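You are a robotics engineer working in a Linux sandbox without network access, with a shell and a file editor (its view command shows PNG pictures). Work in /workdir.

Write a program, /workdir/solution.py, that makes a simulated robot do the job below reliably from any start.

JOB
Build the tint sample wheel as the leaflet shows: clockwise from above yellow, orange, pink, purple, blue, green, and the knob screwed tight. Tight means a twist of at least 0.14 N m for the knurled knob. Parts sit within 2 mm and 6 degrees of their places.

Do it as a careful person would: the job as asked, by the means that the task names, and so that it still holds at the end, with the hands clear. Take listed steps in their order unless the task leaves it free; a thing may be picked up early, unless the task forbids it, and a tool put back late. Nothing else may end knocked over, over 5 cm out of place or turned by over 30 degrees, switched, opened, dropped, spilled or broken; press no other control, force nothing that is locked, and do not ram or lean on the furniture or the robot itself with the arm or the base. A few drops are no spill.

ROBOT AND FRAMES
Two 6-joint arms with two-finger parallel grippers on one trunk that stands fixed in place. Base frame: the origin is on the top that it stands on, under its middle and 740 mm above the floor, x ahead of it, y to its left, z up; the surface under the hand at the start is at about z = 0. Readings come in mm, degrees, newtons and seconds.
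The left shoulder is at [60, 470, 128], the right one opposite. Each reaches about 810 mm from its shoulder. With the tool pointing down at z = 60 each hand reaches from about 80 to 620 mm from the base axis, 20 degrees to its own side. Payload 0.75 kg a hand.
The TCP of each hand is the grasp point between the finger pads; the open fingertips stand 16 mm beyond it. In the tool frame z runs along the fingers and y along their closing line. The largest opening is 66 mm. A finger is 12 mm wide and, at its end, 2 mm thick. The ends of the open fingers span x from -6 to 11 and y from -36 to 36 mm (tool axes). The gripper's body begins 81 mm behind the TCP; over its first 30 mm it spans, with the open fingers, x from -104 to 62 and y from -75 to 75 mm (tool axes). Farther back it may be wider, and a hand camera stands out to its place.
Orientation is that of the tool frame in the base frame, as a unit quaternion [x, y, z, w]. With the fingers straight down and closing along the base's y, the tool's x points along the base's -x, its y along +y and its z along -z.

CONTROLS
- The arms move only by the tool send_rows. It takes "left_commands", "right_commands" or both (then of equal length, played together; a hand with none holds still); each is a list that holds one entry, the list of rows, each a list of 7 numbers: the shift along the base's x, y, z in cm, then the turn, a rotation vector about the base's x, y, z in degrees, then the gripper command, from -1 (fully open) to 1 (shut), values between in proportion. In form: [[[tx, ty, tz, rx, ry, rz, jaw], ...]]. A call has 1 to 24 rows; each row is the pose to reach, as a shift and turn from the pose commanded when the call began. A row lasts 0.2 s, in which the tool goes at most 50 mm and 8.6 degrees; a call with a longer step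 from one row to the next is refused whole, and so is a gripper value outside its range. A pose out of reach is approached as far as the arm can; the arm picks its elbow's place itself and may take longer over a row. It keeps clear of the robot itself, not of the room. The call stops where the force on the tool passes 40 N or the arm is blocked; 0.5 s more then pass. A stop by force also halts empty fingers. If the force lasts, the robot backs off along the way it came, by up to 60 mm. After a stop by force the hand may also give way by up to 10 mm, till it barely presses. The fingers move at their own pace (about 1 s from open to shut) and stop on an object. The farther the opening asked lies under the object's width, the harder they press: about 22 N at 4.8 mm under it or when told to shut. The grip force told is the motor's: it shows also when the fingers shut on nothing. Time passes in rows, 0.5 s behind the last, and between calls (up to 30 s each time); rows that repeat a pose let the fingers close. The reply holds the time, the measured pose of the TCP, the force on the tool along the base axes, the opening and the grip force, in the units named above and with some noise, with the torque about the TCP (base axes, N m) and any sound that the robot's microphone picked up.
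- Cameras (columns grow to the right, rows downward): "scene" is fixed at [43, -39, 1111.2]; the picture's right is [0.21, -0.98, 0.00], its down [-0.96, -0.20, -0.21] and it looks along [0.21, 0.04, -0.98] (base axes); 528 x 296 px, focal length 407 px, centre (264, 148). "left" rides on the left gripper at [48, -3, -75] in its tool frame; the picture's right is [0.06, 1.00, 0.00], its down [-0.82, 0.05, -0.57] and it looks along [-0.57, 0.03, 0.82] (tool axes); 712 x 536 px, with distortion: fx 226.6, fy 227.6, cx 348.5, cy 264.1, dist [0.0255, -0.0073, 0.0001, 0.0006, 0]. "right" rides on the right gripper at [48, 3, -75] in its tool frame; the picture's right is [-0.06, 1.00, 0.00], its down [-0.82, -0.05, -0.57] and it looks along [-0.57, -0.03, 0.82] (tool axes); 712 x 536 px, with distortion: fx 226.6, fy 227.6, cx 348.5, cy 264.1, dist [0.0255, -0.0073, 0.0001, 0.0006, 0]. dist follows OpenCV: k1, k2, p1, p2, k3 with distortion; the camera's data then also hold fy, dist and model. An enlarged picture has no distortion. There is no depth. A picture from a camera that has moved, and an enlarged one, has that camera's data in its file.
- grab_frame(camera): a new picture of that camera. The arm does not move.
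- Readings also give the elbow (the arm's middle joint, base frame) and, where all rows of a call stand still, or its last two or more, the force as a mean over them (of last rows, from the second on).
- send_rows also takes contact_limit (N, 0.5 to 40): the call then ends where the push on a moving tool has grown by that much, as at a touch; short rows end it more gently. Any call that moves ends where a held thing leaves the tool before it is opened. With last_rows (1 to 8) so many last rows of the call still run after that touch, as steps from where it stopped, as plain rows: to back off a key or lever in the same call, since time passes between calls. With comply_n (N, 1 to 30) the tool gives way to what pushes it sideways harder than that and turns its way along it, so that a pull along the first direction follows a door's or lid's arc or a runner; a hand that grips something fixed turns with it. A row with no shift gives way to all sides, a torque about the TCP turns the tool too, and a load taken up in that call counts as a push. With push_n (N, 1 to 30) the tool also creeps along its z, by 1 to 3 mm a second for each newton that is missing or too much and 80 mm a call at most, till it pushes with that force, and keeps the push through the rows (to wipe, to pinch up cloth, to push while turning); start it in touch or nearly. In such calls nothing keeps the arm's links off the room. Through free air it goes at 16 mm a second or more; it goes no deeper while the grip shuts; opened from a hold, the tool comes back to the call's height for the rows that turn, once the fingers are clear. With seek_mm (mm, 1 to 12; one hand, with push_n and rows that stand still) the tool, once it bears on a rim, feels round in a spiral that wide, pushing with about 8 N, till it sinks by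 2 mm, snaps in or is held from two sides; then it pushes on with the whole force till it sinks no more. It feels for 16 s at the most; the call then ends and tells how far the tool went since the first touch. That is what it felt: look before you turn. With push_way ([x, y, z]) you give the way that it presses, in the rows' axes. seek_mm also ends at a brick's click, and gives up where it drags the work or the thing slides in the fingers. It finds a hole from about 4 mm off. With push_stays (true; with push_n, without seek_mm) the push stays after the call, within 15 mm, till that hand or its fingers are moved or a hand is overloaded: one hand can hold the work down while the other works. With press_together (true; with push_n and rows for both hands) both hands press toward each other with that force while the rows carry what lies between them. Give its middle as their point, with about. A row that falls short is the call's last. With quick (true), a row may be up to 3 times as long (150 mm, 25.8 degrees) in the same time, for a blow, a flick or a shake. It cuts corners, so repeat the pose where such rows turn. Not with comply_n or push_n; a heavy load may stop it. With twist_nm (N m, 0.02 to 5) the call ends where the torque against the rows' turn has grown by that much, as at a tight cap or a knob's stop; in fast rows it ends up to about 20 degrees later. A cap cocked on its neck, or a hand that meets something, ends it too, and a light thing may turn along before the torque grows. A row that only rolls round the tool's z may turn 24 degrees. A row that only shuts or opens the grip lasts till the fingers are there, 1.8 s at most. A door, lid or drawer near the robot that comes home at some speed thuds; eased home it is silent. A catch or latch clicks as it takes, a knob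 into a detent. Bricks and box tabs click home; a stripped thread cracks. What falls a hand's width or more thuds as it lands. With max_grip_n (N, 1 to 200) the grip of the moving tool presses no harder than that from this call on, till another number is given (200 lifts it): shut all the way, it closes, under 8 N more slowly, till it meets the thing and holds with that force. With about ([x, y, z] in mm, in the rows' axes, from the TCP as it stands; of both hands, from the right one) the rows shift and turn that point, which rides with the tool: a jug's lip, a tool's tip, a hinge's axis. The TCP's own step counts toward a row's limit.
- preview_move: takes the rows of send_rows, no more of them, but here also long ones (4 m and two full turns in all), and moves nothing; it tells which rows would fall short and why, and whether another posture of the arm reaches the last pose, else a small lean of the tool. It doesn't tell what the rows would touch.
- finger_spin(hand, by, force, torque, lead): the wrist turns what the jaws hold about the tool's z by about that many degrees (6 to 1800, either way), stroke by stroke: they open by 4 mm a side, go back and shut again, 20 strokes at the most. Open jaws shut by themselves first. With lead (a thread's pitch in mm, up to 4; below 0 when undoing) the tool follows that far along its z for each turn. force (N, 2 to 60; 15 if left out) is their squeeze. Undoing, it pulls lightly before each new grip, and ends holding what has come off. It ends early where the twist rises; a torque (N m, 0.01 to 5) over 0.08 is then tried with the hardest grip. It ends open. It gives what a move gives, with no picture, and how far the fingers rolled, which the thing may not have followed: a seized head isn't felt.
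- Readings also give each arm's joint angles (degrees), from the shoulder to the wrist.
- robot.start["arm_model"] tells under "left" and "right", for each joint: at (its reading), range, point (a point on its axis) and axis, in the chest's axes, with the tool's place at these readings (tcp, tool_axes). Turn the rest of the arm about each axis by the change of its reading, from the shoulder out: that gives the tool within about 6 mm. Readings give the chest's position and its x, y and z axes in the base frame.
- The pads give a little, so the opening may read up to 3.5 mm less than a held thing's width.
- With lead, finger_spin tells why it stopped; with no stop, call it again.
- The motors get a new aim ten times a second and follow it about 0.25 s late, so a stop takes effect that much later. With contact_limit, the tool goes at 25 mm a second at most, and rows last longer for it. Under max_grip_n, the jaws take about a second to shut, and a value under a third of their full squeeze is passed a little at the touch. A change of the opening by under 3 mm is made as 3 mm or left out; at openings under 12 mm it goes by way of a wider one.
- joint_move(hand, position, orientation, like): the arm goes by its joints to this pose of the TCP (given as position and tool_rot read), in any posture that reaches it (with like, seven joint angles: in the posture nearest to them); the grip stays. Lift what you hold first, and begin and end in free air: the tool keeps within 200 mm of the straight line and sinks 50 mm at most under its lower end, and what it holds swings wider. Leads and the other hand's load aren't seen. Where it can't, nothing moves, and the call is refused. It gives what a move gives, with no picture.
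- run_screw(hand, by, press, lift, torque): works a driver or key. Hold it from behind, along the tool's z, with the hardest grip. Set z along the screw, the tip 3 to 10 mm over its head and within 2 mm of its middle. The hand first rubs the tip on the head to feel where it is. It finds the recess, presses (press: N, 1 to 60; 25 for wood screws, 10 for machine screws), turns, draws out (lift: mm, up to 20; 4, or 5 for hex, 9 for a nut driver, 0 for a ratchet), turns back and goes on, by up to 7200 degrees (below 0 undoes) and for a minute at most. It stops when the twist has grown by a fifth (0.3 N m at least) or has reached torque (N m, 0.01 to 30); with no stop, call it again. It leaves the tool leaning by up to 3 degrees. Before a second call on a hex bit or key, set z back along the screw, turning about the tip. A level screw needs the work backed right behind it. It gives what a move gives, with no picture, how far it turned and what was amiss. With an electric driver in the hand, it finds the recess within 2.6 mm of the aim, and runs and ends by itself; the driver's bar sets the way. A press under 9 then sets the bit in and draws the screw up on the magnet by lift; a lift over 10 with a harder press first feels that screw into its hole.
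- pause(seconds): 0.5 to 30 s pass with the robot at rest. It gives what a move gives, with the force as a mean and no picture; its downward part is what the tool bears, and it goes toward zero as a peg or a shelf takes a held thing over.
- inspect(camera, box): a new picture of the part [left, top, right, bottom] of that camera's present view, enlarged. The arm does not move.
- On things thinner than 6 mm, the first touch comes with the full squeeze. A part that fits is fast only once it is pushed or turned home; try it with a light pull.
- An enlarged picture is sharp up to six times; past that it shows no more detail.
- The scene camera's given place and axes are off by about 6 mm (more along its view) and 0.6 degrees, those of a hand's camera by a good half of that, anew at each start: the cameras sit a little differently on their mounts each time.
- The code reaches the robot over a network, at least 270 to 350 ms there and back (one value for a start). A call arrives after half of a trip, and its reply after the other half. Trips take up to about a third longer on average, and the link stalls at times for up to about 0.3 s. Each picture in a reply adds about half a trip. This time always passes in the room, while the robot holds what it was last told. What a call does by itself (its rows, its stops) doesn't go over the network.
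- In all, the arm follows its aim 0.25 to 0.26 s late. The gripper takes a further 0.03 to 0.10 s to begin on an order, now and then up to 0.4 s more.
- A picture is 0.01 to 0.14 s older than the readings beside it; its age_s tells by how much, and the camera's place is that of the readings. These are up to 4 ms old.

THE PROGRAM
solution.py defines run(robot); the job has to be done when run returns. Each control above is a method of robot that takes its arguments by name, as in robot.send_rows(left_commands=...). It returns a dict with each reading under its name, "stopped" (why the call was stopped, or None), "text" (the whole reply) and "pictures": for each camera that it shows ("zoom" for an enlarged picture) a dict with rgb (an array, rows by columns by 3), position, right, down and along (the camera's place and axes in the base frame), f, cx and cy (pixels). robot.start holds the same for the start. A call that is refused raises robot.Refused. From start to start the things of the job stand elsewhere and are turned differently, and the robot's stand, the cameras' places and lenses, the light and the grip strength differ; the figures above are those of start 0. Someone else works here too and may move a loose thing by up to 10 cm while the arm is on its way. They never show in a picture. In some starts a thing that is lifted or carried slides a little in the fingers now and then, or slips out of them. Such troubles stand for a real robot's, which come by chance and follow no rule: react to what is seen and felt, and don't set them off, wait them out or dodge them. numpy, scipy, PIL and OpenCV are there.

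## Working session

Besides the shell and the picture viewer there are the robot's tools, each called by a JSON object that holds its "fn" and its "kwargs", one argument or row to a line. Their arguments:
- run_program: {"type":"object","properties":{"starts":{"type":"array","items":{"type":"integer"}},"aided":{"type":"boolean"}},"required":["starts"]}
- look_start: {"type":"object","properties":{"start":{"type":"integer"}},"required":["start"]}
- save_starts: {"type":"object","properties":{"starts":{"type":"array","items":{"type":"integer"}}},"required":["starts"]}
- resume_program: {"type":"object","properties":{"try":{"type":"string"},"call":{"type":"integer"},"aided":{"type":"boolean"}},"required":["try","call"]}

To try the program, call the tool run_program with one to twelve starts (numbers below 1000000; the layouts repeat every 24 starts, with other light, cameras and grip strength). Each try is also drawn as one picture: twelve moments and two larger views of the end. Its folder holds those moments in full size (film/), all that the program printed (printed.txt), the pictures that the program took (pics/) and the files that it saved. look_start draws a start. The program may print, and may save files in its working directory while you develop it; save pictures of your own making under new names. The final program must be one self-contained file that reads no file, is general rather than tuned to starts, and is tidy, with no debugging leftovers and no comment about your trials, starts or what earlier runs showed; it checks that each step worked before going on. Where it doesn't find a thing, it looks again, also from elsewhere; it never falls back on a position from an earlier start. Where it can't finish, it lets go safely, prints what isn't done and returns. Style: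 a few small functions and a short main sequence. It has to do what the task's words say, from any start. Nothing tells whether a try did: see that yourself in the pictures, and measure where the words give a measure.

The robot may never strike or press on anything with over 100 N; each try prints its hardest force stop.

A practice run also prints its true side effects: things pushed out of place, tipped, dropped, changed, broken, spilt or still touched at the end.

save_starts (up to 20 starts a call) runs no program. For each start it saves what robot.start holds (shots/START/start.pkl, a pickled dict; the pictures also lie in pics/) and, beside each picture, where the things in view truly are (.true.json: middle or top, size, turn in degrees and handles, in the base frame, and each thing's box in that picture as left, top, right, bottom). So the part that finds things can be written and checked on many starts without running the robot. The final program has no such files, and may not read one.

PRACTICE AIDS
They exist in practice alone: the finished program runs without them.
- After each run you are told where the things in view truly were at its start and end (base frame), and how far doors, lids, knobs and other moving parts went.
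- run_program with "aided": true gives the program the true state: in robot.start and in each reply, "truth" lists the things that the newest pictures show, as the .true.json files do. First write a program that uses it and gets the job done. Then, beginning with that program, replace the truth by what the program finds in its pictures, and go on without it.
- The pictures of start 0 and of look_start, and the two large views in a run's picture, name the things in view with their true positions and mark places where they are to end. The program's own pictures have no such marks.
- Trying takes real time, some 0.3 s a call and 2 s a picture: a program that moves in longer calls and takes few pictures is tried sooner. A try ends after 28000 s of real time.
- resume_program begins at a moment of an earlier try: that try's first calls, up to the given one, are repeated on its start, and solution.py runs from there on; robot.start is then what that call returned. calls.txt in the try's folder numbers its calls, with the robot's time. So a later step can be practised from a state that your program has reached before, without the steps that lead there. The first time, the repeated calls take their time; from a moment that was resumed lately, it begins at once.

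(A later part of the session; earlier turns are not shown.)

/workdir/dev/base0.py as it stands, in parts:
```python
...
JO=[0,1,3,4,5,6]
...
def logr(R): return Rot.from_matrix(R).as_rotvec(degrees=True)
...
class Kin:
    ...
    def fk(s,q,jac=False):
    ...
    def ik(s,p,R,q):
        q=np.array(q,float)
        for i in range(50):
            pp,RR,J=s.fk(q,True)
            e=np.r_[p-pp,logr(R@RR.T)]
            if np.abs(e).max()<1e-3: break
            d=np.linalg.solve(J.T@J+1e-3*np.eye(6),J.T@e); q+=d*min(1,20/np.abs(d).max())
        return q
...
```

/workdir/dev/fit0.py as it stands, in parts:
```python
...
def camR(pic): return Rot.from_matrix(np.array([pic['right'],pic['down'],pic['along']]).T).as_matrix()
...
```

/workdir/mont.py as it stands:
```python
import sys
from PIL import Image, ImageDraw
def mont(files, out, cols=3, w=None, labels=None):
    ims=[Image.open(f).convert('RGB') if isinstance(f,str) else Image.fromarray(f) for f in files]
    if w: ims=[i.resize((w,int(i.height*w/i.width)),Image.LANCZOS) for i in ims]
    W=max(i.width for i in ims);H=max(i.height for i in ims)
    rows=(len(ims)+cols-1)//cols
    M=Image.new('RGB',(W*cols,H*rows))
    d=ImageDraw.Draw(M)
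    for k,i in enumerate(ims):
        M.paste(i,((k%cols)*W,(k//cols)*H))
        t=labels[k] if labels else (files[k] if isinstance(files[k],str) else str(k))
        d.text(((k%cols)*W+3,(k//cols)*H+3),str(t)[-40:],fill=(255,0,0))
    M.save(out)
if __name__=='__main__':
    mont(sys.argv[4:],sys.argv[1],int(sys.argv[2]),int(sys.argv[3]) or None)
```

View /tmp/a.png

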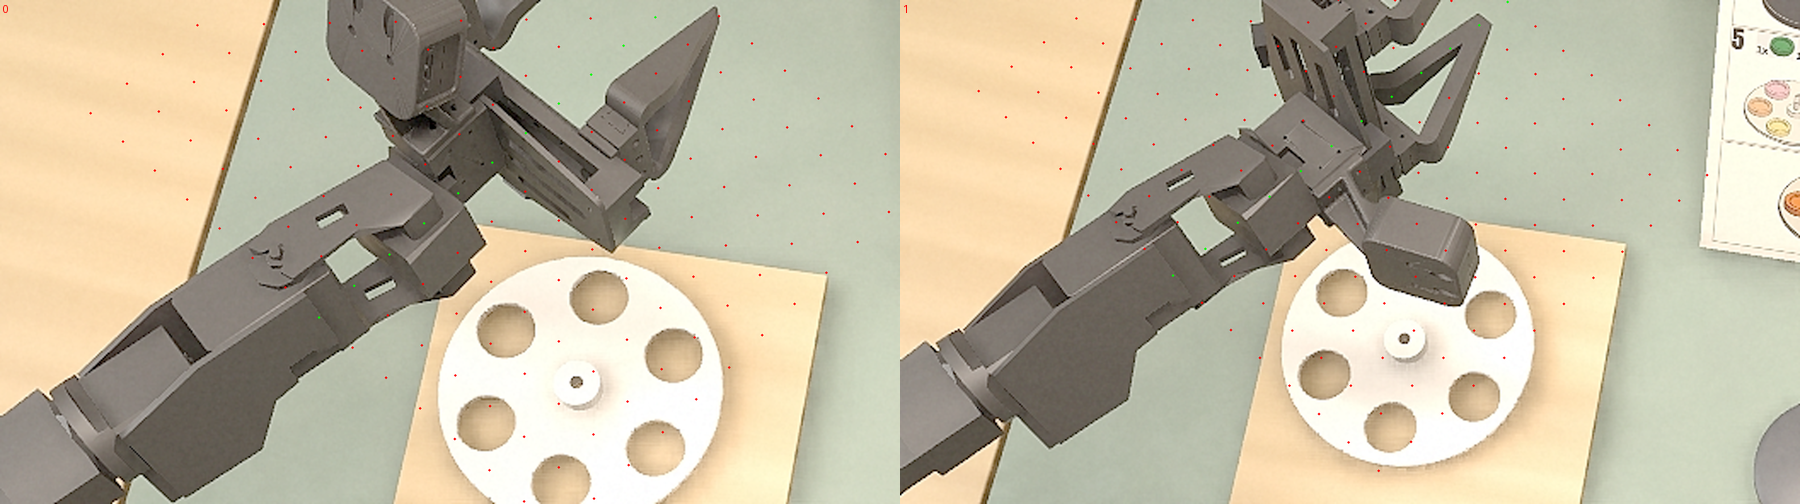

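View /tmp/b.png

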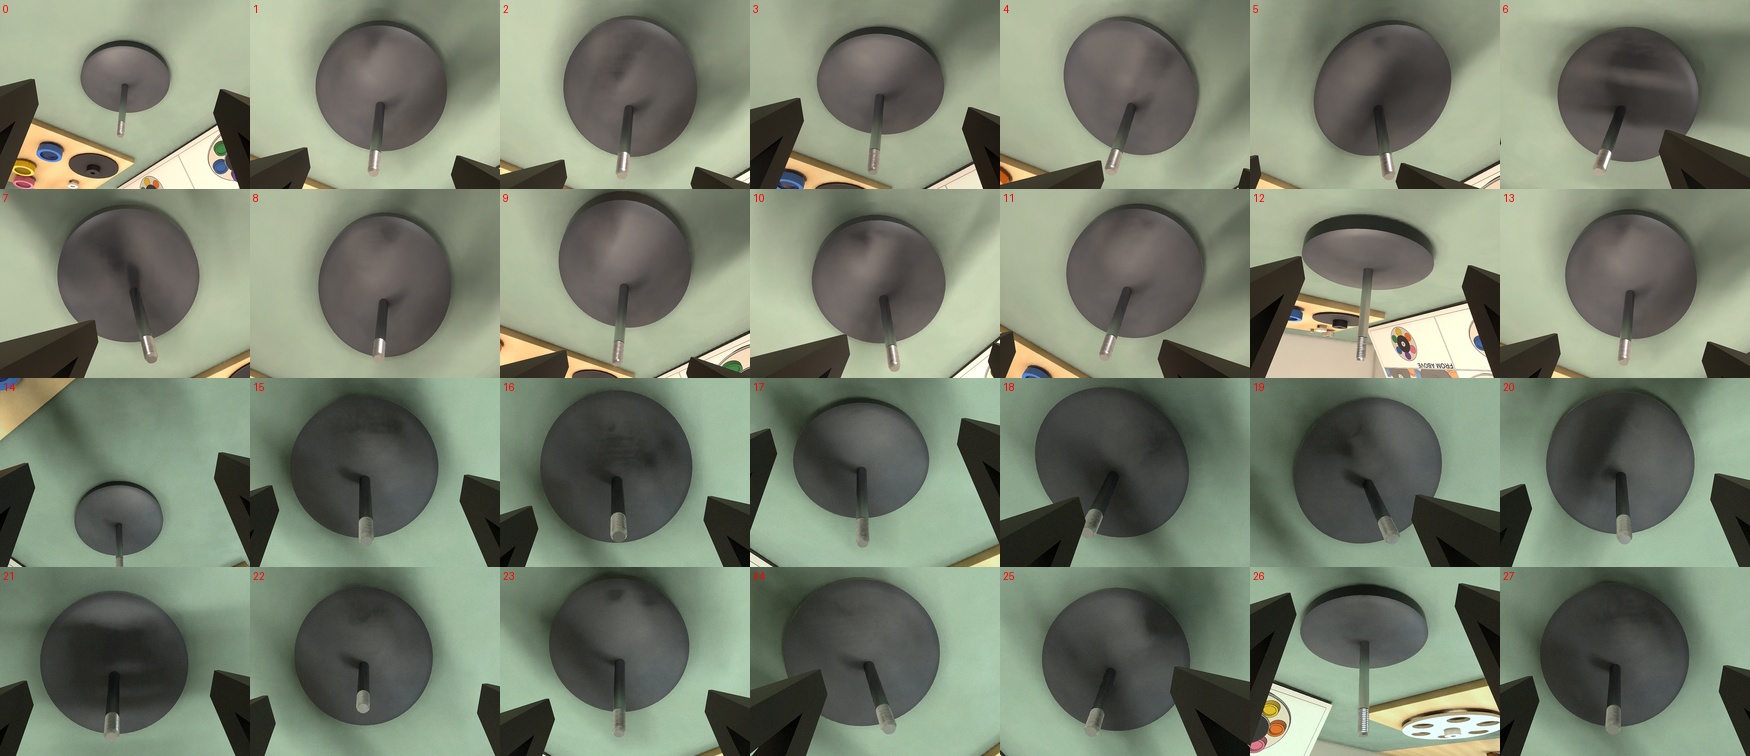

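```bash
cd /workdir; cat > /tmp/t.py <<'EOF'
exec(open('dev/fit0.py').read())
D,S=pickle.load(open('runs/008_start0/d.pkl','rb'))
st=pickle.load(open('shots/0/start.pkl','rb'))
for hand in ('left','right'):
    k=Kin(st,hand);M=[];E=[]
    for h,tag,r,z in D:
        if h!=hand: continue
        p=np.array(r[h+'_position']);R=Rot.from_quat(r[h+'_tool_rot']).as_matrix()
        M.append(np.r_[R.T@(z['position']-p),logr(R.T@camR(z))])
        q=np.array(r[h+'_joint angles'])[JO];E.append(k.ik(p,R,q)-q)
    M=np.array(M);print(hand,M.mean(0),M.std(0),'\n',np.mean(E,0),np.std(E,0));print((M-M.mean(0))[:7])
    z=st['pictures'][hand];p=np.array(st[hand+'_position']);R=Rot.from_quat(st[hand+'_tool_rot']).as_matrix();print(np.r_[R.T@(z['position']-p),logr(R.T@camR(z))])
from mont import mont
print({k:v for k,v in D[0][3].items() if k!='rgb'})
mont([D[0][3]['rgb'],D[14][3]['rgb']],'/tmp/a.png',2)
EOF
python3 /tmp/t.py
```

```text
left [ 47.28  -2.84 -75.56 -28.16 -26.5   83.65] [0.24 0.3  0.32 0.06 0.04 0.05] 
 [ 0.01  0.    0.02  0.   -0.    0.03] [0.03 0.06 0.08 0.08 0.07 0.07]
[[-0.12 -0.14 -0.16 -0.09  0.04  0.07]
 [-0.19 -0.25 -0.07  0.    0.03 -0.08]
 [ 0.33 -0.26 -0.35 -0.02 -0.05 -0.05]
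 [-0.02  0.02  0.01  0.01 -0.   -0.  ]
 [ 0.1   0.06 -0.07 -0.07  0.01  0.01]
 [ 0.02  0.19 -0.13  0.02  0.01  0.07]
 [ 0.29 -0.5   0.08  0.05 -0.05 -0.05]]
[ 47.43  -3.06 -75.56 -28.09 -26.51  83.64]
right [ 48.34   2.71 -74.66 -26.84 -28.6   90.21] [0.25 0.18 0.2  0.1  0.07 0.05] 
 [ 0.01 -0.02  0.02 -0.   -0.03 -0.02] [0.02 0.04 0.06 0.04 0.08 0.04]
[[-0.02 -0.07 -0.17  0.07  0.05  0.04]
 [-0.14 -0.15 -0.08  0.06  0.07 -0.02]
 [-0.01 -0.08  0.23  0.03  0.05 -0.01]
 [ 0.11  0.12  0.17 -0.07  0.06 -0.03]
 [ 0.01  0.24  0.04  0.04  0.02  0.08]
 [-0.14 -0.02  0.27  0.02 -0.05  0.02]
 [-0.07  0.45  0.13  0.06  0.05 -0.  ]]
[ 48.23   2.42 -74.86 -26.96 -28.55  90.3 ]
{'position': array([244.4, 149.1, 251.9]), 'right': array([ 0.83,  0.55, -0.02]), 'down': array([ 0.33, -0.47,  0.82]), 'along': array([ 0.44, -0.68, -0.58]), 'f': 737.3, 'cx': 351.4, 'cy': 379.4, 'age_s': 0.019}
```

View /tmp/a.png

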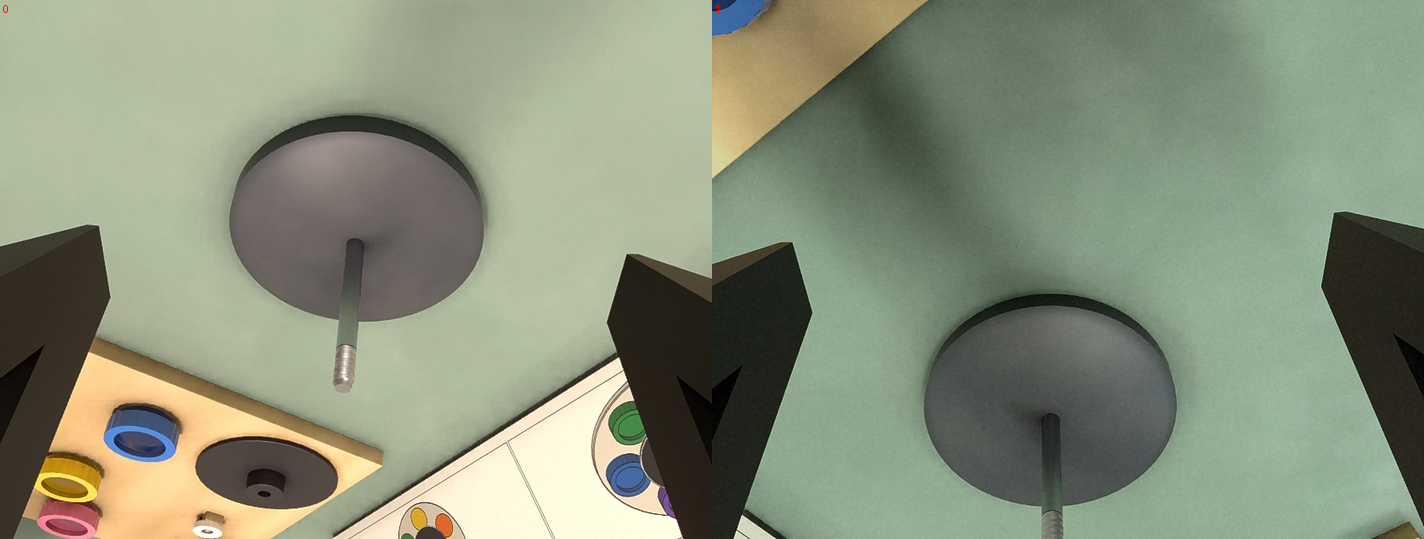

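```bash
mkdir -p /workdir/src; cd /workdir; cat > src/a_geometry.py <<'EOF'
import cv2
import numpy as np
from scipy.optimize import least_squares

UP = np.array([0.0, 0.0, 1.0])


class Trouble(Exception):
    """A step did not work out."""


# ---------------------------------------------------------------- geometry
# A pose is a 4 x 4 matrix; lengths are in mm and angles in degrees.

def frame(shift=(0, 0, 0), turn=(0, 0, 0)):
    pose = np.eye(4)
    pose[:3, :3] = cv2.Rodrigues(np.radians(np.asarray(turn, float)))[0]
    pose[:3, 3] = shift
    return pose


def gap(start, end):
    """Shift and turn from one pose to another, along the base axes."""
    turn = cv2.Rodrigues(end[:3, :3] @ start[:3, :3].T)[0].ravel()
    return np.r_[end[:3, 3] - start[:3, 3], np.degrees(turn)]


def moved(pose, shift=(0, 0, 0), turn=(0, 0, 0)):
    """The pose shifted along the base axes and turned about its own origin."""
    return at(frame(turn=turn) @ pose, pose[:3, 3] + shift)


def at(pose, point):
    pose = pose.copy()
    pose[:3, 3] = point
    return pose


def apply(pose, points):
    return np.asarray(points, float) @ pose[:3, :3].T + pose[:3, 3]


def norm(vectors):
    return np.linalg.norm(vectors, axis=-1)


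def angle(a, b):
    return np.degrees(np.arctan2(norm(np.cross(a, b)), np.dot(a, b)))


def swing(a, b):
    """The shortest turn that takes direction a to direction b."""
    axis = np.cross(a, b)
    return axis / max(norm(axis), 1e-9) * angle(a, b)


def compass(degrees):
    rad = np.radians(degrees)
    return np.stack([np.cos(rad), np.sin(rad), 0 * rad], -1)


def pointing(point, yaw, lean=0):
    """Fingers down at a point, the camera looking towards yaw, the fingers leaning that way."""
    return frame(point, (0, 0, yaw)) @ frame(turn=(0, 180 - lean, 0))
EOF
cat > dev/vis_test.py <<'EOF'
exec(open('/workdir/src/a_geometry.py').read())
from scipy.spatial.transform import Rotation
import pickle,glob,sys,time
from mont import mont
np.set_printoptions(precision=2,suppress=True,linewidth=200)
EOF
cat > src/b_parts.py <<'EOF'


# ---------------------------------------------------------------- the parts

class Part:
    """A round part: a stack of cylinders (radius, from, to) along z, its underside at z = 0."""

    def __init__(self, name, tiers, bore, grip=None, holes=()):
        self.name, self.tiers, self.bore, self.grip = name, tiers, bore, grip
        self.radius = max(tier[0] for tier in tiers)
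        self.height = tiers[-1][2]
        self.rims = [(0, 0, z, r) for r, *ends in tiers for z in ends]
        self.rims += [(0, 0, self.height, bore)] * (bore > 0) + list(holes)
        self.pose = None

    def covers(self, eye, points):
        """Which points the part hides from the eye; all in the part's frame."""
        ray = eye - points
        rise = np.where(abs(ray[:, 2]) < 1e-6, 1e-6, ray[:, 2])
        nearest = -(points[:, :2] * ray[:, :2]).sum(1) / ((ray[:, :2] ** 2).sum(1) + 1e-9)
        hidden = np.zeros(len(points), bool)
        for radius, low, high in self.tiers:
            ends = (np.array([[low + 0.03], [high - 0.03]]) - points[:, 2]) / rise
            enter, leave = np.maximum(ends.min(0), 0), np.minimum(ends.max(0), 1)
            closest = points + ray * np.clip(nearest, enter, leave)[:, None]
            hidden |= (enter < leave) & (norm(closest[:, :2]) < radius - 0.03)
        return hidden

    def outline(self, eye):
        """Points on the edges seen from the eye, and the edges' directions there."""
        points, ways = [], []
        for *centre, radius in self.rims:
            around = np.linspace(0, 360, int(24 + 2 * radius), endpoint=False)
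            points.append(centre + radius * compass(around))
            ways.append(compass(around + 90))
        bearing = np.degrees(np.arctan2(eye[1], eye[0]))
        for radius, low, high in self.tiers:
            if norm(eye[:2]) > 2 * radius:
                spread = np.degrees(np.arccos(radius / norm(eye[:2])))
                heights = np.arange(low + 2, high - 1, 2.5)
                for side in (-spread, spread):
                    points.append(radius * compass(bearing + side) + heights[:, None] * UP)
                    ways.append(np.tile(UP, (len(heights), 1)))
        points, ways = np.vstack(points), np.vstack(ways)
        seen = ~self.covers(eye, points)
        return points[seen], ways[seen]
EOF
cat > src/c_view.py <<'EOF'


# ---------------------------------------------------------------- pictures

class View:
    """An enlarged hand-camera picture, with the camera's place in the room."""

    def __init__(self, picture, pose, screen=None):
        self.rgb, self.pose, self.screen = picture["rgb"], pose, screen
        self.focal = picture["f"]
        self.centre = np.array([picture["cx"], picture["cy"]]) - 0.5
        self.size = np.array(self.rgb.shape[1::-1])
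        self.tone = cv2.GaussianBlur(np.sqrt(self.rgb.astype(np.float32) * 255 + 2000), (0, 0), 1.0)

    def pixels(self, points):
        local = apply(np.linalg.inv(self.pose), points)
        return self.focal * local[..., :2] / np.maximum(local[..., 2:], 1) + self.centre

    def scale(self, point):
        """Pixels to the millimetre at a point."""
        return self.focal / norm(point - self.pose[:3, 3])

    def shows(self, points):
        pixels = self.pixels(points)
        inside = ((pixels > 3) & (pixels < self.size - 4)).all(-1)
        return inside & ~self.screen(points) if self.screen else inside

    def outline(self, part, pose):
        """The part's visible edge points (its own frame) and their normals in the picture."""
        points, ways = part.outline(apply(np.linalg.inv(pose), self.pose[:3, 3]))
        seen = self.shows(apply(pose, points))
        points, ways = points[seen], ways[seen]
        along = self.pixels(apply(pose, points + 0.01 * ways)) - self.pixels(apply(pose, points))
        return points, along[:, ::-1] * [1, -1] / (norm(along)[:, None] + 1e-12)

    def edges(self, pixels, normals, reach):
        """The best edge within reach of each pixel along its normal, and that edge's strength."""
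        steps = np.arange(-np.ceil(reach) - 2, np.ceil(reach) + 2.1, 0.5)
        tones = sample(self.tone, pixels[:, None] + normals[:, None] * steps[:, None])
        slope = norm(tones[:, 2:] - tones[:, :-2])
        before, here, after = slope[:, :-2], slope[:, 1:-1], slope[:, 2:]
        merit = np.sqrt(here) * ((here >= before) & (here > after)) * np.exp(-(steps[2:-2] / reach) ** 2)
        rows, best = np.arange(len(pixels)), merit.argmax(1)
        a, b, c = before[rows, best], here[rows, best], after[rows, best]
        offset = steps[2:-2][best] + np.clip(0.25 * (a - c) / np.minimum(a - 2 * b + c, -1e-6), -0.5, 0.5)
        return pixels + normals * offset[:, None], b * (merit[rows, best] > 0)


def sample(image, pixels):
    pixels = pixels.astype(np.float32)
    return cv2.remap(image, pixels[..., 0], pixels[..., 1], cv2.INTER_LINEAR, borderMode=cv2.BORDER_REPLICATE)


def edge_field(view, shrink, blur):
    """Edge directions as doubled-angle vectors, of length near 1 on clear edges."""
    small = cv2.resize(view.tone, None, fx=shrink, fy=shrink, interpolation=cv2.INTER_AREA)
    dx, dy = (cv2.Sobel(small, cv2.CV_32F, *way) / 8 for way in ((1, 0), (0, 1)))
    field = np.dstack([(dx * dx - dy * dy).sum(2), (2 * dx * dy).sum(2)])
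    return cv2.GaussianBlur(field / ((dx * dx + dy * dy).sum(2)[..., None] + 25), (0, 0), blur)


def sweep(view, part, guesses, reach):
    """Slide each guessed pose sideways within reach; give the best matches, best first."""
    step = max(1.0, reach / 14)
    shrink = min(1.0, 1.5 / step / view.scale(guesses[0][:3, 3]))
    field = edge_field(view, shrink, 1.0)
    grid = np.mgrid[-reach:reach + 0.1:step, -reach:reach + 0.1:step, 0:1].reshape(3, -1).T
    matches = []
    for guess in guesses:
        points, normals = view.outline(part, guess)
        if len(points) > 20:
            pixels = view.pixels(apply(guess, points) + grid[:, None])
            doubled = np.c_[normals[:, 0] ** 2 - normals[:, 1] ** 2, 2 * normals.prod(1)]
            score = (sample(field, (pixels + 0.5) * shrink - 0.5) * doubled).sum(2).mean(1)
            matches.append((score.max(), moved(guess, grid[score.argmax()])))
    return [pose for _, pose in sorted(matches, key=lambda match: -match[0])]


def refine(view, part, pose, firm=(0.05, 0.05, 0.05, 0.05, 0.05, 0.05)):
    """Fit the part's edges to the picture. Gives the pose, the share of edges found and those edges.

    firm tells how strongly each of the pose's six freedoms is held to the first guess.
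    """
    guess, scale = pose, view.scale(pose[:3, 3])
    for reach in (2.5, 1.8, 1.2, 0.8, 0.5, 0.5):
        reach = max(2.0, reach * scale)
        points, normals = view.outline(part, pose)
        if len(points) < 20:
            return pose, 0.0, None
        found, strength = view.edges(view.pixels(apply(pose, points)), normals, reach)
        weight = strength / (strength + 4)
        for _ in range(3):
            nudged = [pose] + [moved(pose, *step.reshape(2, 3)) for step in 0.01 * np.eye(6)]
            misses = np.array([((view.pixels(apply(p, points)) - found) * normals).sum(1) for p in nudged])
            trust = weight / np.sqrt(1 + (4 * misses[0] / reach) ** 2)
            system = np.vstack([(misses[1:] - misses[0]).T * 100 * trust[:, None], np.diag(firm)])
            change = np.linalg.lstsq(system, -np.r_[misses[0] * trust, firm * gap(guess, pose)], rcond=None)[0]
            pose = moved(pose, change[:3], change[3:])
    good = (abs(misses[0]) < max(0.8, 0.15 * scale)) & (strength > 2.5)
    return pose, good.mean(), (points[good], normals[good], found[good])
EOF
cat > /tmp/t.py <<'EOF'
exec(open('dev/vis_test.py').read())
for f in ('b_parts','c_view'): exec(open(f'src/{f}.py').read())
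D,S=pickle.load(open('runs/008_start0/d.pkl','rb'))
def cam(z):
    T=np.eye(4);T[:3,:3]=Rotation.from_matrix(np.c_[z['right'],z['down'],z['along']]).as_matrix();T[:3,3]=z['position'];return T
foot=Part('foot',[(55,0,12),(4,12,88)],0)
ims=[];OUT=[]
for h,tag,r,z in D:
    if tag!='foot': continue
    t0=time.time()
    v=View(z,cam(z))
    G=sweep(v,foot,[frame([359,-45,zz]) for zz in(-10,0,10)],30)
    pose,q,E=refine(v,foot,G[0]);pose,q,E=refine(v,foot,pose)
    print(h,gap(frame([359,-45,0]),pose),round(q,2),round(time.time()-t0,2))
    OUT.append((h,r,z,pose,E))
    im=z['rgb'].copy()
    for u in v.pixels(apply(pose,v.outline(foot,pose)[0])): cv2.circle(im,tuple(int(x) for x in u.round()),1,(255,0,0),-1)
    for u in E[2]: cv2.circle(im,tuple(int(x) for x in u.round()),2,(0,255,0),-1)
    ims.append(im)
mont([ims[i] for i in(0,2,11,13,16,24)],'/tmp/a.png',3,600)
pickle.dump(OUT,open('/tmp/foot.pkl','wb'))
EOF
python3 /tmp/t.py
```

```text
left [ 8.08 -3.89 -8.28  7.69  1.69 -9.1 ] 0.2 0.16
left [ 5.61 -1.51 -4.39  5.46  0.52  0.02] 0.23 0.1
left [-2.14 10.72 13.89  2.57 -0.71  0.43] 0.19 0.13
left [ 4.34 -3.56 -6.22  0.72  0.38  0.05] 0.17 0.1
left [ 9.25 -1.82 -4.46  4.98  2.36  3.89] 0.2 0.1
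left [-2.53  2.49 11.21  1.27 -0.76  1.61] 0.25 0.1
left [  0.47 -12.97 -25.05   4.67  -3.78   3.66] 0.21 0.11
left [ 8.07  0.8   0.48  2.52 -1.52  6.2 ] 0.47 0.11
left [ 2.8  -5.58 -3.19 -0.94 -0.34 -6.52] 0.17 0.11
left [ 1.08  0.61 15.5  -3.58 -3.84 -1.86] 0.17 0.1
left [  7.82  -3.11 -13.99   5.65   0.11  -1.03] 0.19 0.11
left [-2.52 -7.52  0.22 -1.13 -2.11 11.55] 0.46 0.13
left [ 7.89 -3.68 -7.81  7.75  0.54  7.64] 0.19 0.11
right [  7.83  -3.78 -13.49  -5.31   3.18   0.62] 0.21 0.11
right [ 1.28 -7.95  5.78 -1.29 -0.42  3.84] 0.38 0.09
right [11.25 -4.   -8.07 -1.95 -0.04  4.08] 0.25 0.11
right [  7.48  -8.75 -13.95  -3.74   4.9    1.01] 0.23 0.1
right [ 4.56 -0.86 -4.37  1.08 -0.87 18.62] 0.27 0.09
right [ 5.92 -6.25  5.3  -1.1  -0.29  0.02] 0.73 0.1
right [ 1.36 -7.72  0.52 -0.58  1.95  1.29] 0.28 0.11
right [  2.94 -10.41   6.67  -1.38  -0.42  12.24] 0.41 0.11
right [  4.61  -1.82 -10.99  -1.69   2.03   9.74] 0.17 0.1
right [  4.71  -6.2  -10.88  -1.27   0.33   4.15] 0.23 0.1
right [ 4.35 -5.3   5.35 -1.29 -0.08 -0.34] 0.48 0.1
right [ 8.58 -4.39 -2.3  -0.75  2.48 20.62] 0.23 0.14
right [ 3.68 -7.98  2.55 -1.36 -0.42 -1.97] 0.43 0.11
```

View /tmp/a.png

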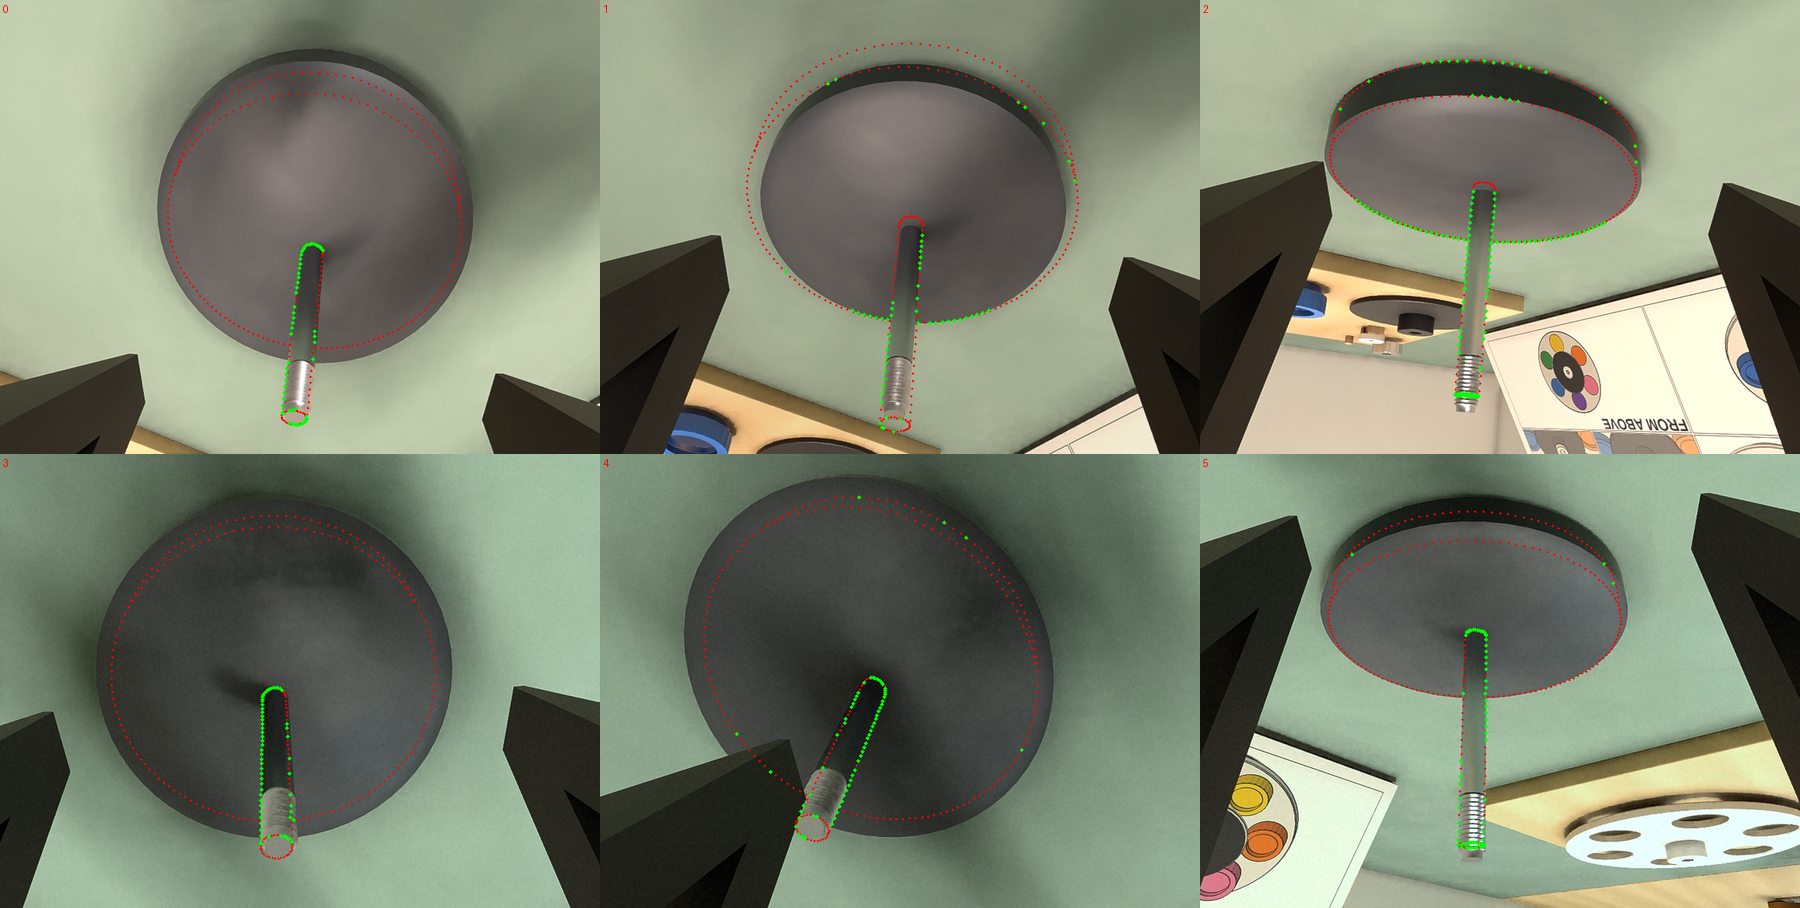

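```bash
cd /workdir; python3 - <<'EOF'
s=open('src/b_parts.py').read()
s=s.replace("int(24 + 2 * radius)","int(12 + 2.5 * radius)").replace("np.arange(low + 2, high - 1, 2.5)","np.arange(low + 2, high - 1, 2.5 * norm(eye) / norm(eye[:2]))")
open('src/b_parts.py','w').write(s)
s=open('/tmp/t.py').read()
s=s.replace("(-10,0,10)","range(-9,15,3)").replace("(55,0,12),(4,12,88)","(55,0,10),(4,10,88)")
open('/tmp/t.py','w').write(s)
EOF
python3 /tmp/t.py | cut -c1-70 | paste - -
cat > /tmp/t2.py <<'EOF'
exec(open('dev/vis_test.py').read())
for f in ('b_parts','c_view'): exec(open(f'src/{f}.py').read())
O=pickle.load(open('/tmp/foot.pkl','rb'))
def cam(z):
    T=np.eye(4);T[:3,:3]=Rotation.from_matrix(np.c_[z['right'],z['down'],z['along']]).as_matrix();T[:3,3]=z['position'];return T
ns={};exec(open('dev/base0.py').read(),ns)
st=pickle.load(open('shots/0/start.pkl','rb'))
def TT(p,R):
    T=np.eye(4);T[:3,:3]=R;T[:3,3]=p;return T
for hand in ('left','right'):
    k=ns['Kin'](st,hand);D=[o for o in O if o[0]==hand]
    G=[np.linalg.inv(TT(r[h+'_position'],Rotation.from_quat(r[h+'_tool_rot']).as_matrix()))@cam(z) for h,r,z,_,_ in D]
    M=moved(G[0],*np.mean([gap(G[0],g) for g in G],0).reshape(2,3))
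    Q=[]
    for h,r,z,_,_ in D:
        T=cam(z)@np.linalg.inv(M);Q.append(k.ik(T[:3,3],T[:3,:3],np.array(r[h+'_joint angles'])[ns['JO']]))
    V=[View(z,cam(z)) for _,_,z,_,_ in D]
    P=[apply(d[3],d[4][0]*0) for d in D]
    def camera(q,x): 
        o=np.array([60,470 if hand=='left' else -470,0])
        return frame(o+[0,0,x[12]],[x[13],x[14],0])@frame(-o)@TT(*k.fk(q+x[:6]))@frame(x[6:9])@moved(M,turn=x[9:12])
    def res(x):
        out=[]
        for d,q,v in zip(D,Q,V):
            p,n,f=d[4];v.pose=camera(q,x)
            p=apply(frame(turn=[0,0,gap(frame(),d[3])[5]]),p)
            big=norm(p[:,:2])>20
            p[big,:2]*=(55+x[17])/55;p[~big,:2]*=(4+x[18])/4
            p[abs(p[:,2]-10)<.01,2]+=x[19];p[abs(p[:,2]-88)<.01,2]+=x[20]
            out.append(((v.pixels(p+[359+x[15],-45+x[16],0])-f)*n).sum(1))
        return out
    sig=np.r_[[2]*6,[4]*3,[.5]*3,3,.6,.6,20,20,1,1,2,2]
    o=least_squares(lambda x:np.r_[np.concatenate(res(x)),x/sig*2],np.zeros(21),loss='soft_l1')
    print(hand,o.x[:6],o.x[6:12],o.x[12:17],'geom',o.x[17:]);print(np.array([np.sqrt(np.mean(r**2)) for r in res(o.x)]))
    for d,q,v in zip(D,Q,V):
        g=gap(frame([359+o.x[15],-45+o.x[16],0]),camera(q,o.x)@np.linalg.inv(cam(d[2]))@d[3]);print(g[:5],end='')
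    print()
EOF
python3 /tmp/t2.py
```

```text
left [-11.82   0.83   0.07   2.51  -0.04  -1.01] [ 0.83  0.11  5.08  0.54 -0.07  0.04] [ 4.61 -0.01 -0.92 92.23 64.52] geom [ 0.62 -0.11  0.    0.64]
[ 2.56  1.81  8.59  4.85  2.29  7.45 10.    2.17  6.97  8.92  2.95  4.25  2.15]
[  3.91  -3.87 -11.12   6.31   4.01][ 1.64 -1.47 -7.23  4.34  2.72][-7.94  9.4  11.12  1.61  1.2 ][ 0.53 -4.62 -7.03 -0.55  2.07][ 4.62 -0.97 -9.64  3.96  4.61][-6.06  0.24  7.02  0.33  0.65][ -2.   -13.   -26.37   4.38  -1.52][ 0.89 -1.19 -2.43  1.67  0.5 ][ 3.06 -4.56 -5.58 -1.77  0.87][-3.24  2.68  9.9  -3.78 -2.26][  4.17  -5.65 -13.77   4.1    2.09][ 3.22 -3.55 -1.81 -1.34 -1.19][  3.75  -3.58 -10.7    6.76   3.04]
right [-5.18  2.67 -0.97  0.61  0.11 -5.03] [-0.56 -0.6   6.43 -0.17 -0.87 -0.05] [ -7.99   2.18  -1.48  35.9  -32.05] geom [-0.95 -0.1  -0.   -4.43]
[4.76 1.17 6.82 7.82 5.03 1.41 4.03 1.45 7.46 7.84 3.37 2.18 1.03]
[  5.61   6.7  -21.59  -3.25   3.  ][ 0.21  0.38 -3.12  0.76 -0.66][  6.7    8.39 -15.12   0.13  -0.25][  7.96   3.58 -23.06  -1.81   4.63][  1.31   6.35 -12.2    3.2   -1.36][-0.31  0.83 -2.86  1.04  0.5 ][ 3.19 -0.67 -8.46  0.62  1.26][ 0.5   0.54 -1.91  0.72 -0.73][  6.48   8.04 -17.85  -0.5    0.73][  3.84   7.88 -17.44   1.92  -0.66][ 1.5   1.1  -3.95 -0.44  0.42][ 6.89  8.2  -6.86 -0.11  0.72][ 1.75  2.27 -5.84  0.7  -0.56]  File "/tmp/t.py", line 12
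    G=sweep(v,foot,[frame([359,-45,zz]) for zz inrange(-9,15,3)],30)
                                               ^^^^^^^
SyntaxError: 'in' expected after for-loop variables
```

```bash
cd /workdir; sed -i 's/inrange/in range/' /tmp/t.py; python3 /tmp/t.py | cut -c1-70 | paste - - ; python3 /tmp/t2.py
```

```text
left [ 4.24  1.98  5.2   1.07 -2.2  -3.2 ] 0.84 0.23	left [ 3.13  2.19  5.42  1.08 -2.24 -2.49] 0.85 0.17
left [ 3.82  1.7   5.5   1.03 -2.18 -0.13] 0.86 0.21	left [ 3.77  2.69  3.56  1.18 -2.18  2.66] 0.87 0.19
left [ 4.09  1.72  7.    0.9  -2.37 -0.63] 0.85 0.2	left [ 4.94  1.41  4.73  1.32 -1.32 -3.18] 0.32 0.18
left [  1.35  -8.19 -12.66   3.64   0.56  -2.97] 0.08 0.22	left [10.74 -3.35 -4.47  1.84 -1.99  3.02] 0.17 0.23
left [-0.66  1.66  5.53  0.74 -1.87  4.17] 0.81 0.22	left [11.06 -8.94 -7.36  8.38  1.25  1.86] 0.09 0.21
left [ 4.03  5.09  1.81  1.59 -1.91 -0.01] 0.85 0.21	left [-6.72  0.07  5.78 -0.35 -1.85 -5.29] 0.49 0.24
left [ 3.97  2.28  5.45  1.02 -2.23 -1.51] 0.64 0.22	right [ 5.02 -6.39  1.71 -0.65 -0.85  0.2 ] 0.32 0.2
right [ 2.68 -6.19  3.71 -0.97 -0.67 14.9 ] 0.19 0.19	right [  5.16 -10.98   6.24  -1.17  -0.54   0.64] 0.8 0.22
right [ 7.09 -8.79 -9.22 -2.93  2.87  0.18] 0.18 0.2	right [ 4.1  -3.3   2.83 -0.42 -0.5   8.08] 0.25 0.2
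right [ 4.25 -2.79  1.09 -0.66  0.05  5.73] 0.32 0.2	right [  6.14  -9.35 -10.25  -0.33   3.74  -0.22] 0.19 0.19
right [ 6.16 -7.16 -3.42 -1.46 -0.53  0.31] 0.09 0.19	right [ 1.79 -5.4   0.5   0.22  0.1  -2.16] 0.18 0.2
right [ 3.85 -7.69 -3.54  0.03 -0.73  2.42] 0.28 0.2	right [ 10.27  -1.09 -10.03  -2.77   2.28   1.17] 0.15 0.19
right [  3.17 -11.09   2.8    0.17   0.82  13.74] 0.65 0.22	right [ 3.85 -7.79  4.8  -0.37 -1.2   0.04] 0.21 0.21
left [ 2.19 -1.03  0.26  2.69  0.35 -1.33] [-1.97 -0.96  5.84  0.04  0.35  0.06] [ -3.9    0.28   0.39 -28.12 -17.3 ] geom [-0.06 -0.09  0.44  0.56]
[ 0.6   0.52  0.62  0.82  0.33  1.52 10.1   2.8   0.41 13.71  0.35  1.67  0.57]
[ 0.23 -0.34  0.07  0.03  0.02][-0.18  0.06  0.61  0.04 -0.  ][ 0.21 -0.31 -0.25  0.08  0.04][-0.03 -0.03  0.25  0.1  -0.03][ 0.12 -0.12  0.07  0.08  0.02][ 2.19 -0.51 -2.1   0.15  1.18][ -4.44 -10.01 -16.43   2.55   2.29][ 3.13 -6.96 -9.66  0.89  0.3 ][-0.24  0.4   1.06  0.07  0.05][  6.85  -8.3  -15.93   8.04   3.67][ 0.04 -0.14  0.08  0.08 -0.04][-0.41  1.15  0.64 -0.91 -0.36][0.06 0.06 0.25 0.01 0.01]
right [-8.52 -0.31 -1.71  0.7   0.73 -4.96] [-2.07  0.11  4.31  0.04  0.1  -0.07] [ -6.69  -0.33   0.83  63.53 -46.26] geom [-0.26 -0.08  0.07 -1.7 ]
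[1.91 0.93 1.57 9.69 4.26 1.36 9.83 1.72 2.59 6.7  8.47 0.81 2.37]
[ 1.7   1.95 -4.58  0.36 -0.3 ][ 0.54  0.79 -2.88  0.1  -0.24][-0.26 -0.15  0.31 -0.12  0.06][  5.66   1.61 -16.27  -1.79   3.61][ 0.16  1.7  -3.18  0.57 -0.15][-0.99  2.38 -5.05  0.46  0.37][  5.23  -2.16 -17.48   0.86   4.51][ 1.84  1.39 -9.9  -0.37  0.14][ 2.56  2.84 -4.51  0.48 -0.35][ 2.6   3.85 -8.29  2.01 -1.22][  5.56   4.01 -17.81  -2.61   3.8 ][ 1.38  1.26 -1.33 -0.01 -0.01][ 0.8   0.9  -1.58  0.63 -0.66]
```

View /tmp/a.png

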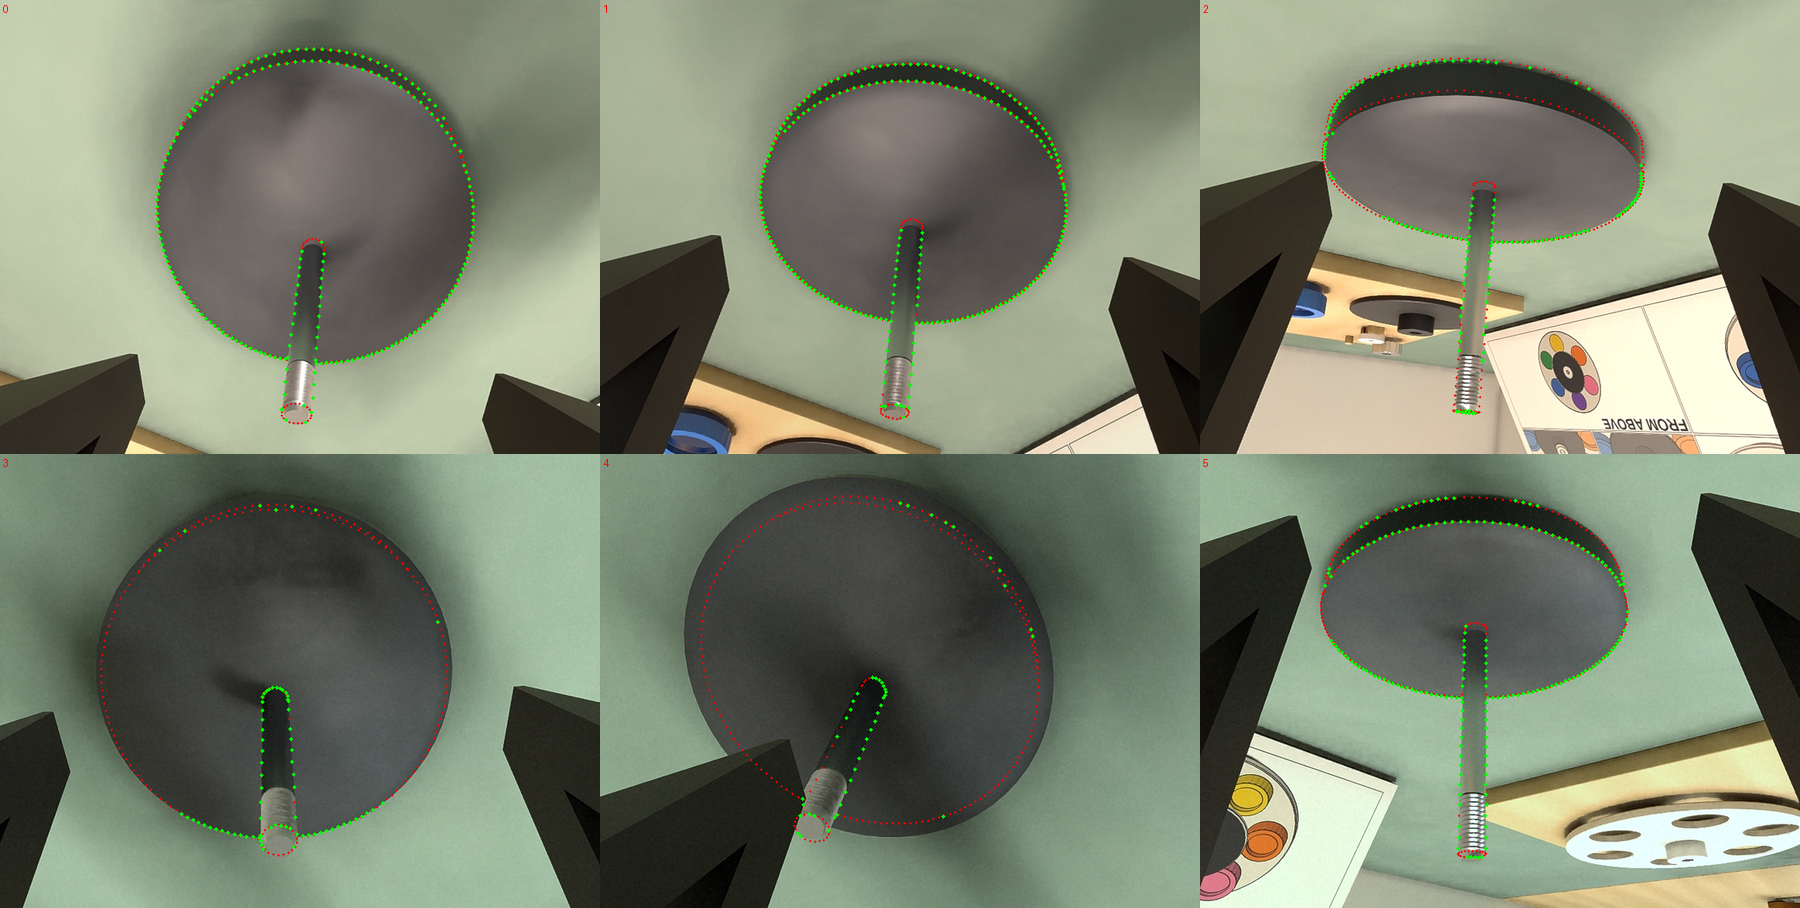

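```bash
cd /workdir; python3 - <<'EOF'
s=open('src/c_view.py').read()
a=s.index("def edge_field");b=s.index("def sweep")
s=s[:a]+'''def edge_field(view, shrink):
    """Directions of the sharp edges as doubled-angle vectors, in a shrunken picture."""
    dx, dy = (cv2.Sobel(view.tone, cv2.CV_32F, *way) / 8 for way in ((1, 0), (0, 1)))
    field = np.dstack([(dx * dx - dy * dy).sum(2), (2 * dx * dy).sum(2)])
    field /= (dx * dx + dy * dy).sum(2)[..., None] + 16
    field = cv2.resize(field, None, fx=shrink, fy=shrink, interpolation=cv2.INTER_AREA)
    return cv2.GaussianBlur(field, (0, 0), 1.0)


'''+s[b:]
s=s.replace("field = edge_field(view, shrink, 1.0)","field = edge_field(view, shrink)").replace("shrink = min(1.0, 1.5 / step","shrink = min(1.0, 1.2 / step")
s=s.replace("for reach in (2.5, 1.8, 1.2, 0.8, 0.5, 0.5):","for reach in (3.0, 2.5, 1.8, 1.2, 0.8, 0.5, 0.4):")
s=s.replace("merit = np.sqrt(here) *","merit = here ** 0.7 *").replace("weight = strength / (strength + 4)","weight = strength ** 2 / (strength ** 2 + 25)").replace("(4 * misses[0] / reach)","(3 * misses[0] / reach)")
s+='''

def locate(view, part, guesses, reach, **firmness):
    """The best fit of the part near any of the guessed poses."""
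    fits = [refine(view, part, pose, **firmness) for pose in sweep(view, part, guesses, reach)[:4]]
    return max(fits, key=lambda fit: fit[1], default=(None, 0.0, None))
'''
open('src/c_view.py','w').write(s)
s=open('/tmp/t.py').read()
s=s.replace("G=sweep(v,foot,[frame([359,-45,zz]) for zz in range(-9,15,3)],30)","pose,q,E=locate(v,foot,[frame([359,-45,zz]) for zz in range(-9,15,3)],30)").replace("    pose,q,E=refine(v,foot,G[0]);pose,q,E=refine(v,foot,pose)\n","")
open('/tmp/t.py','w').write(s)
EOF
python3 /tmp/t.py | cut -c1-70 | paste - - ; python3 /tmp/t2.py
```

```text
left [ 4.16  2.11  5.44  1.04 -2.21 -2.25] 0.84 0.29	left [ 3.16  2.14  5.31  1.01 -2.27  1.29] 0.85 0.25
left [ 3.75  1.8   5.64  0.97 -2.22  2.28] 0.86 0.28	left [  4.35  -0.49   0.89   2.99  -1.73 -11.88] 0.38 0.27
left [ 4.11  1.71  6.98  0.9  -2.36 -0.87] 0.87 0.26	left [ 8.41  1.13 -1.42  1.43 -1.91 -0.62] 0.18 0.24
left [ 2.73 -5.73 -5.75 -0.72 -1.39  8.45] 0.2 0.25	left [ 5.45  4.64 12.85  0.25 -2.82  4.04] 0.25 0.26
left [-0.63  1.64  5.49  0.68 -1.87  7.72] 0.17 0.26	left [ 6.66 -4.9   4.06  0.73 -2.19 21.2 ] 0.15 0.26
left [  6.32  -0.14  -4.46   1.89  -1.72 -21.31] 0.15 0.28	left [-6.87  0.42  5.81 -0.48 -1.95  0.76] 0.51 0.28
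left [ 4.11  2.06  5.05  1.03 -2.23 -0.59] 0.85 0.26	right [  4.23  -7.39   3.97  -2.04  -0.07 -12.94] 0.33 0.25
right [ 2.3  -6.59  5.68 -0.59 -0.97 10.82] 0.29 0.25	right [  5.17 -10.97   6.22  -1.16  -0.57  -3.14] 0.8 0.28
right [ 6.69 -9.32 -6.29 -1.69 -0.57 -0.03] 0.14 0.26	right [  4.5   -1.19  -0.82   2.81  -0.79 -11.33] 0.16 0.27
right [ 5.18 -4.85  6.9   0.5   0.48  3.1 ] 0.25 0.25	right [ 0.3  -7.5   6.16 -1.19  0.25 -9.98] 0.18 0.26
right [ 5.11 -8.15  2.22 -0.76 -1.17 -2.93] 0.15 0.26	right [ 2.29 -4.71 -0.83 -0.16  0.25  6.4 ] 0.17 0.27
right [ 3.81 -7.79 -3.37  0.49 -1.07  6.63] 0.18 0.26	right [ 4.44 -5.29  5.69 -0.28 -1.63 13.62] 0.25 0.26
right [  3.19 -11.07   2.77   0.12   0.83   7.82] 0.6 0.33	right [  4.73  -6.88   1.47  -1.03  -0.72 -12.45] 0.32 0.25
left [-0.94 -1.7   0.07  2.67  0.55 -1.42] [-1.77 -1.11  5.25  0.03  0.28  0.07] [-4.62  0.85  0.83  1.37 -2.92] geom [-0.06 -0.09  0.43  0.29]
[0.52 0.89 0.46 5.04 0.33 3.53 5.81 3.96 0.79 2.68 2.9  2.7  0.46]
[ 0.13 -0.08  0.43  0.03  0.03][-0.21  0.14  0.6   0.06  0.02][ 0.09 -0.21  0.02  0.07  0.04][ 0.43 -3.03 -2.33  1.68  0.25][ 0.05 -0.1   0.19  0.06  0.08][ 5.42 -0.77 -8.18  0.33  0.65][-2.33 -7.25 -9.57 -1.65  0.56][-1.07  1.8   7.83 -0.68 -0.48][-0.27  0.44  0.97  0.1   0.06][ 3.21 -3.77 -4.3   0.76  0.55][ 2.2  -5.4  -6.03  0.07 -0.19][-0.75  1.28  0.48 -0.92 -0.47][ 0.13 -0.07 -0.05  0.05  0.03]
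right [-5.38 -0.04 -0.93  0.52  0.07 -4.88] [-2.02 -1.09  4.87 -0.47  0.11 -0.05] [ -4.18  -0.09   0.2   41.26 -28.69] geom [ 0.11 -0.03  0.23 -1.4 ]
[2.95 1.04 1.43 9.11 7.67 1.77 2.64 1.23 5.54 9.05 0.9  1.02 2.63]
[ 0.85  0.91 -1.47 -0.93  0.56][ 0.27  0.35 -0.01  0.62 -0.59][-0.4  -0.57  1.1   0.02 -0.01][  5.43   1.3  -12.68  -0.53   0.  ][ 0.48  3.97 -5.69  3.9  -0.3 ][-0.02 -0.23  1.54  1.25  0.85][0.4  0.03 0.02 0.22 0.61][ 0.97  0.87 -3.43  0.45 -0.55][ 2.64  3.37 -4.98  0.23 -0.26][ 2.11  3.73 -7.58  2.6  -1.6 ][ 0.06  0.14 -0.77  0.06 -0.33][ 0.43  0.52 -0.31  0.14 -0.07][ 1.67  1.81 -4.08  0.07 -0.09]
```

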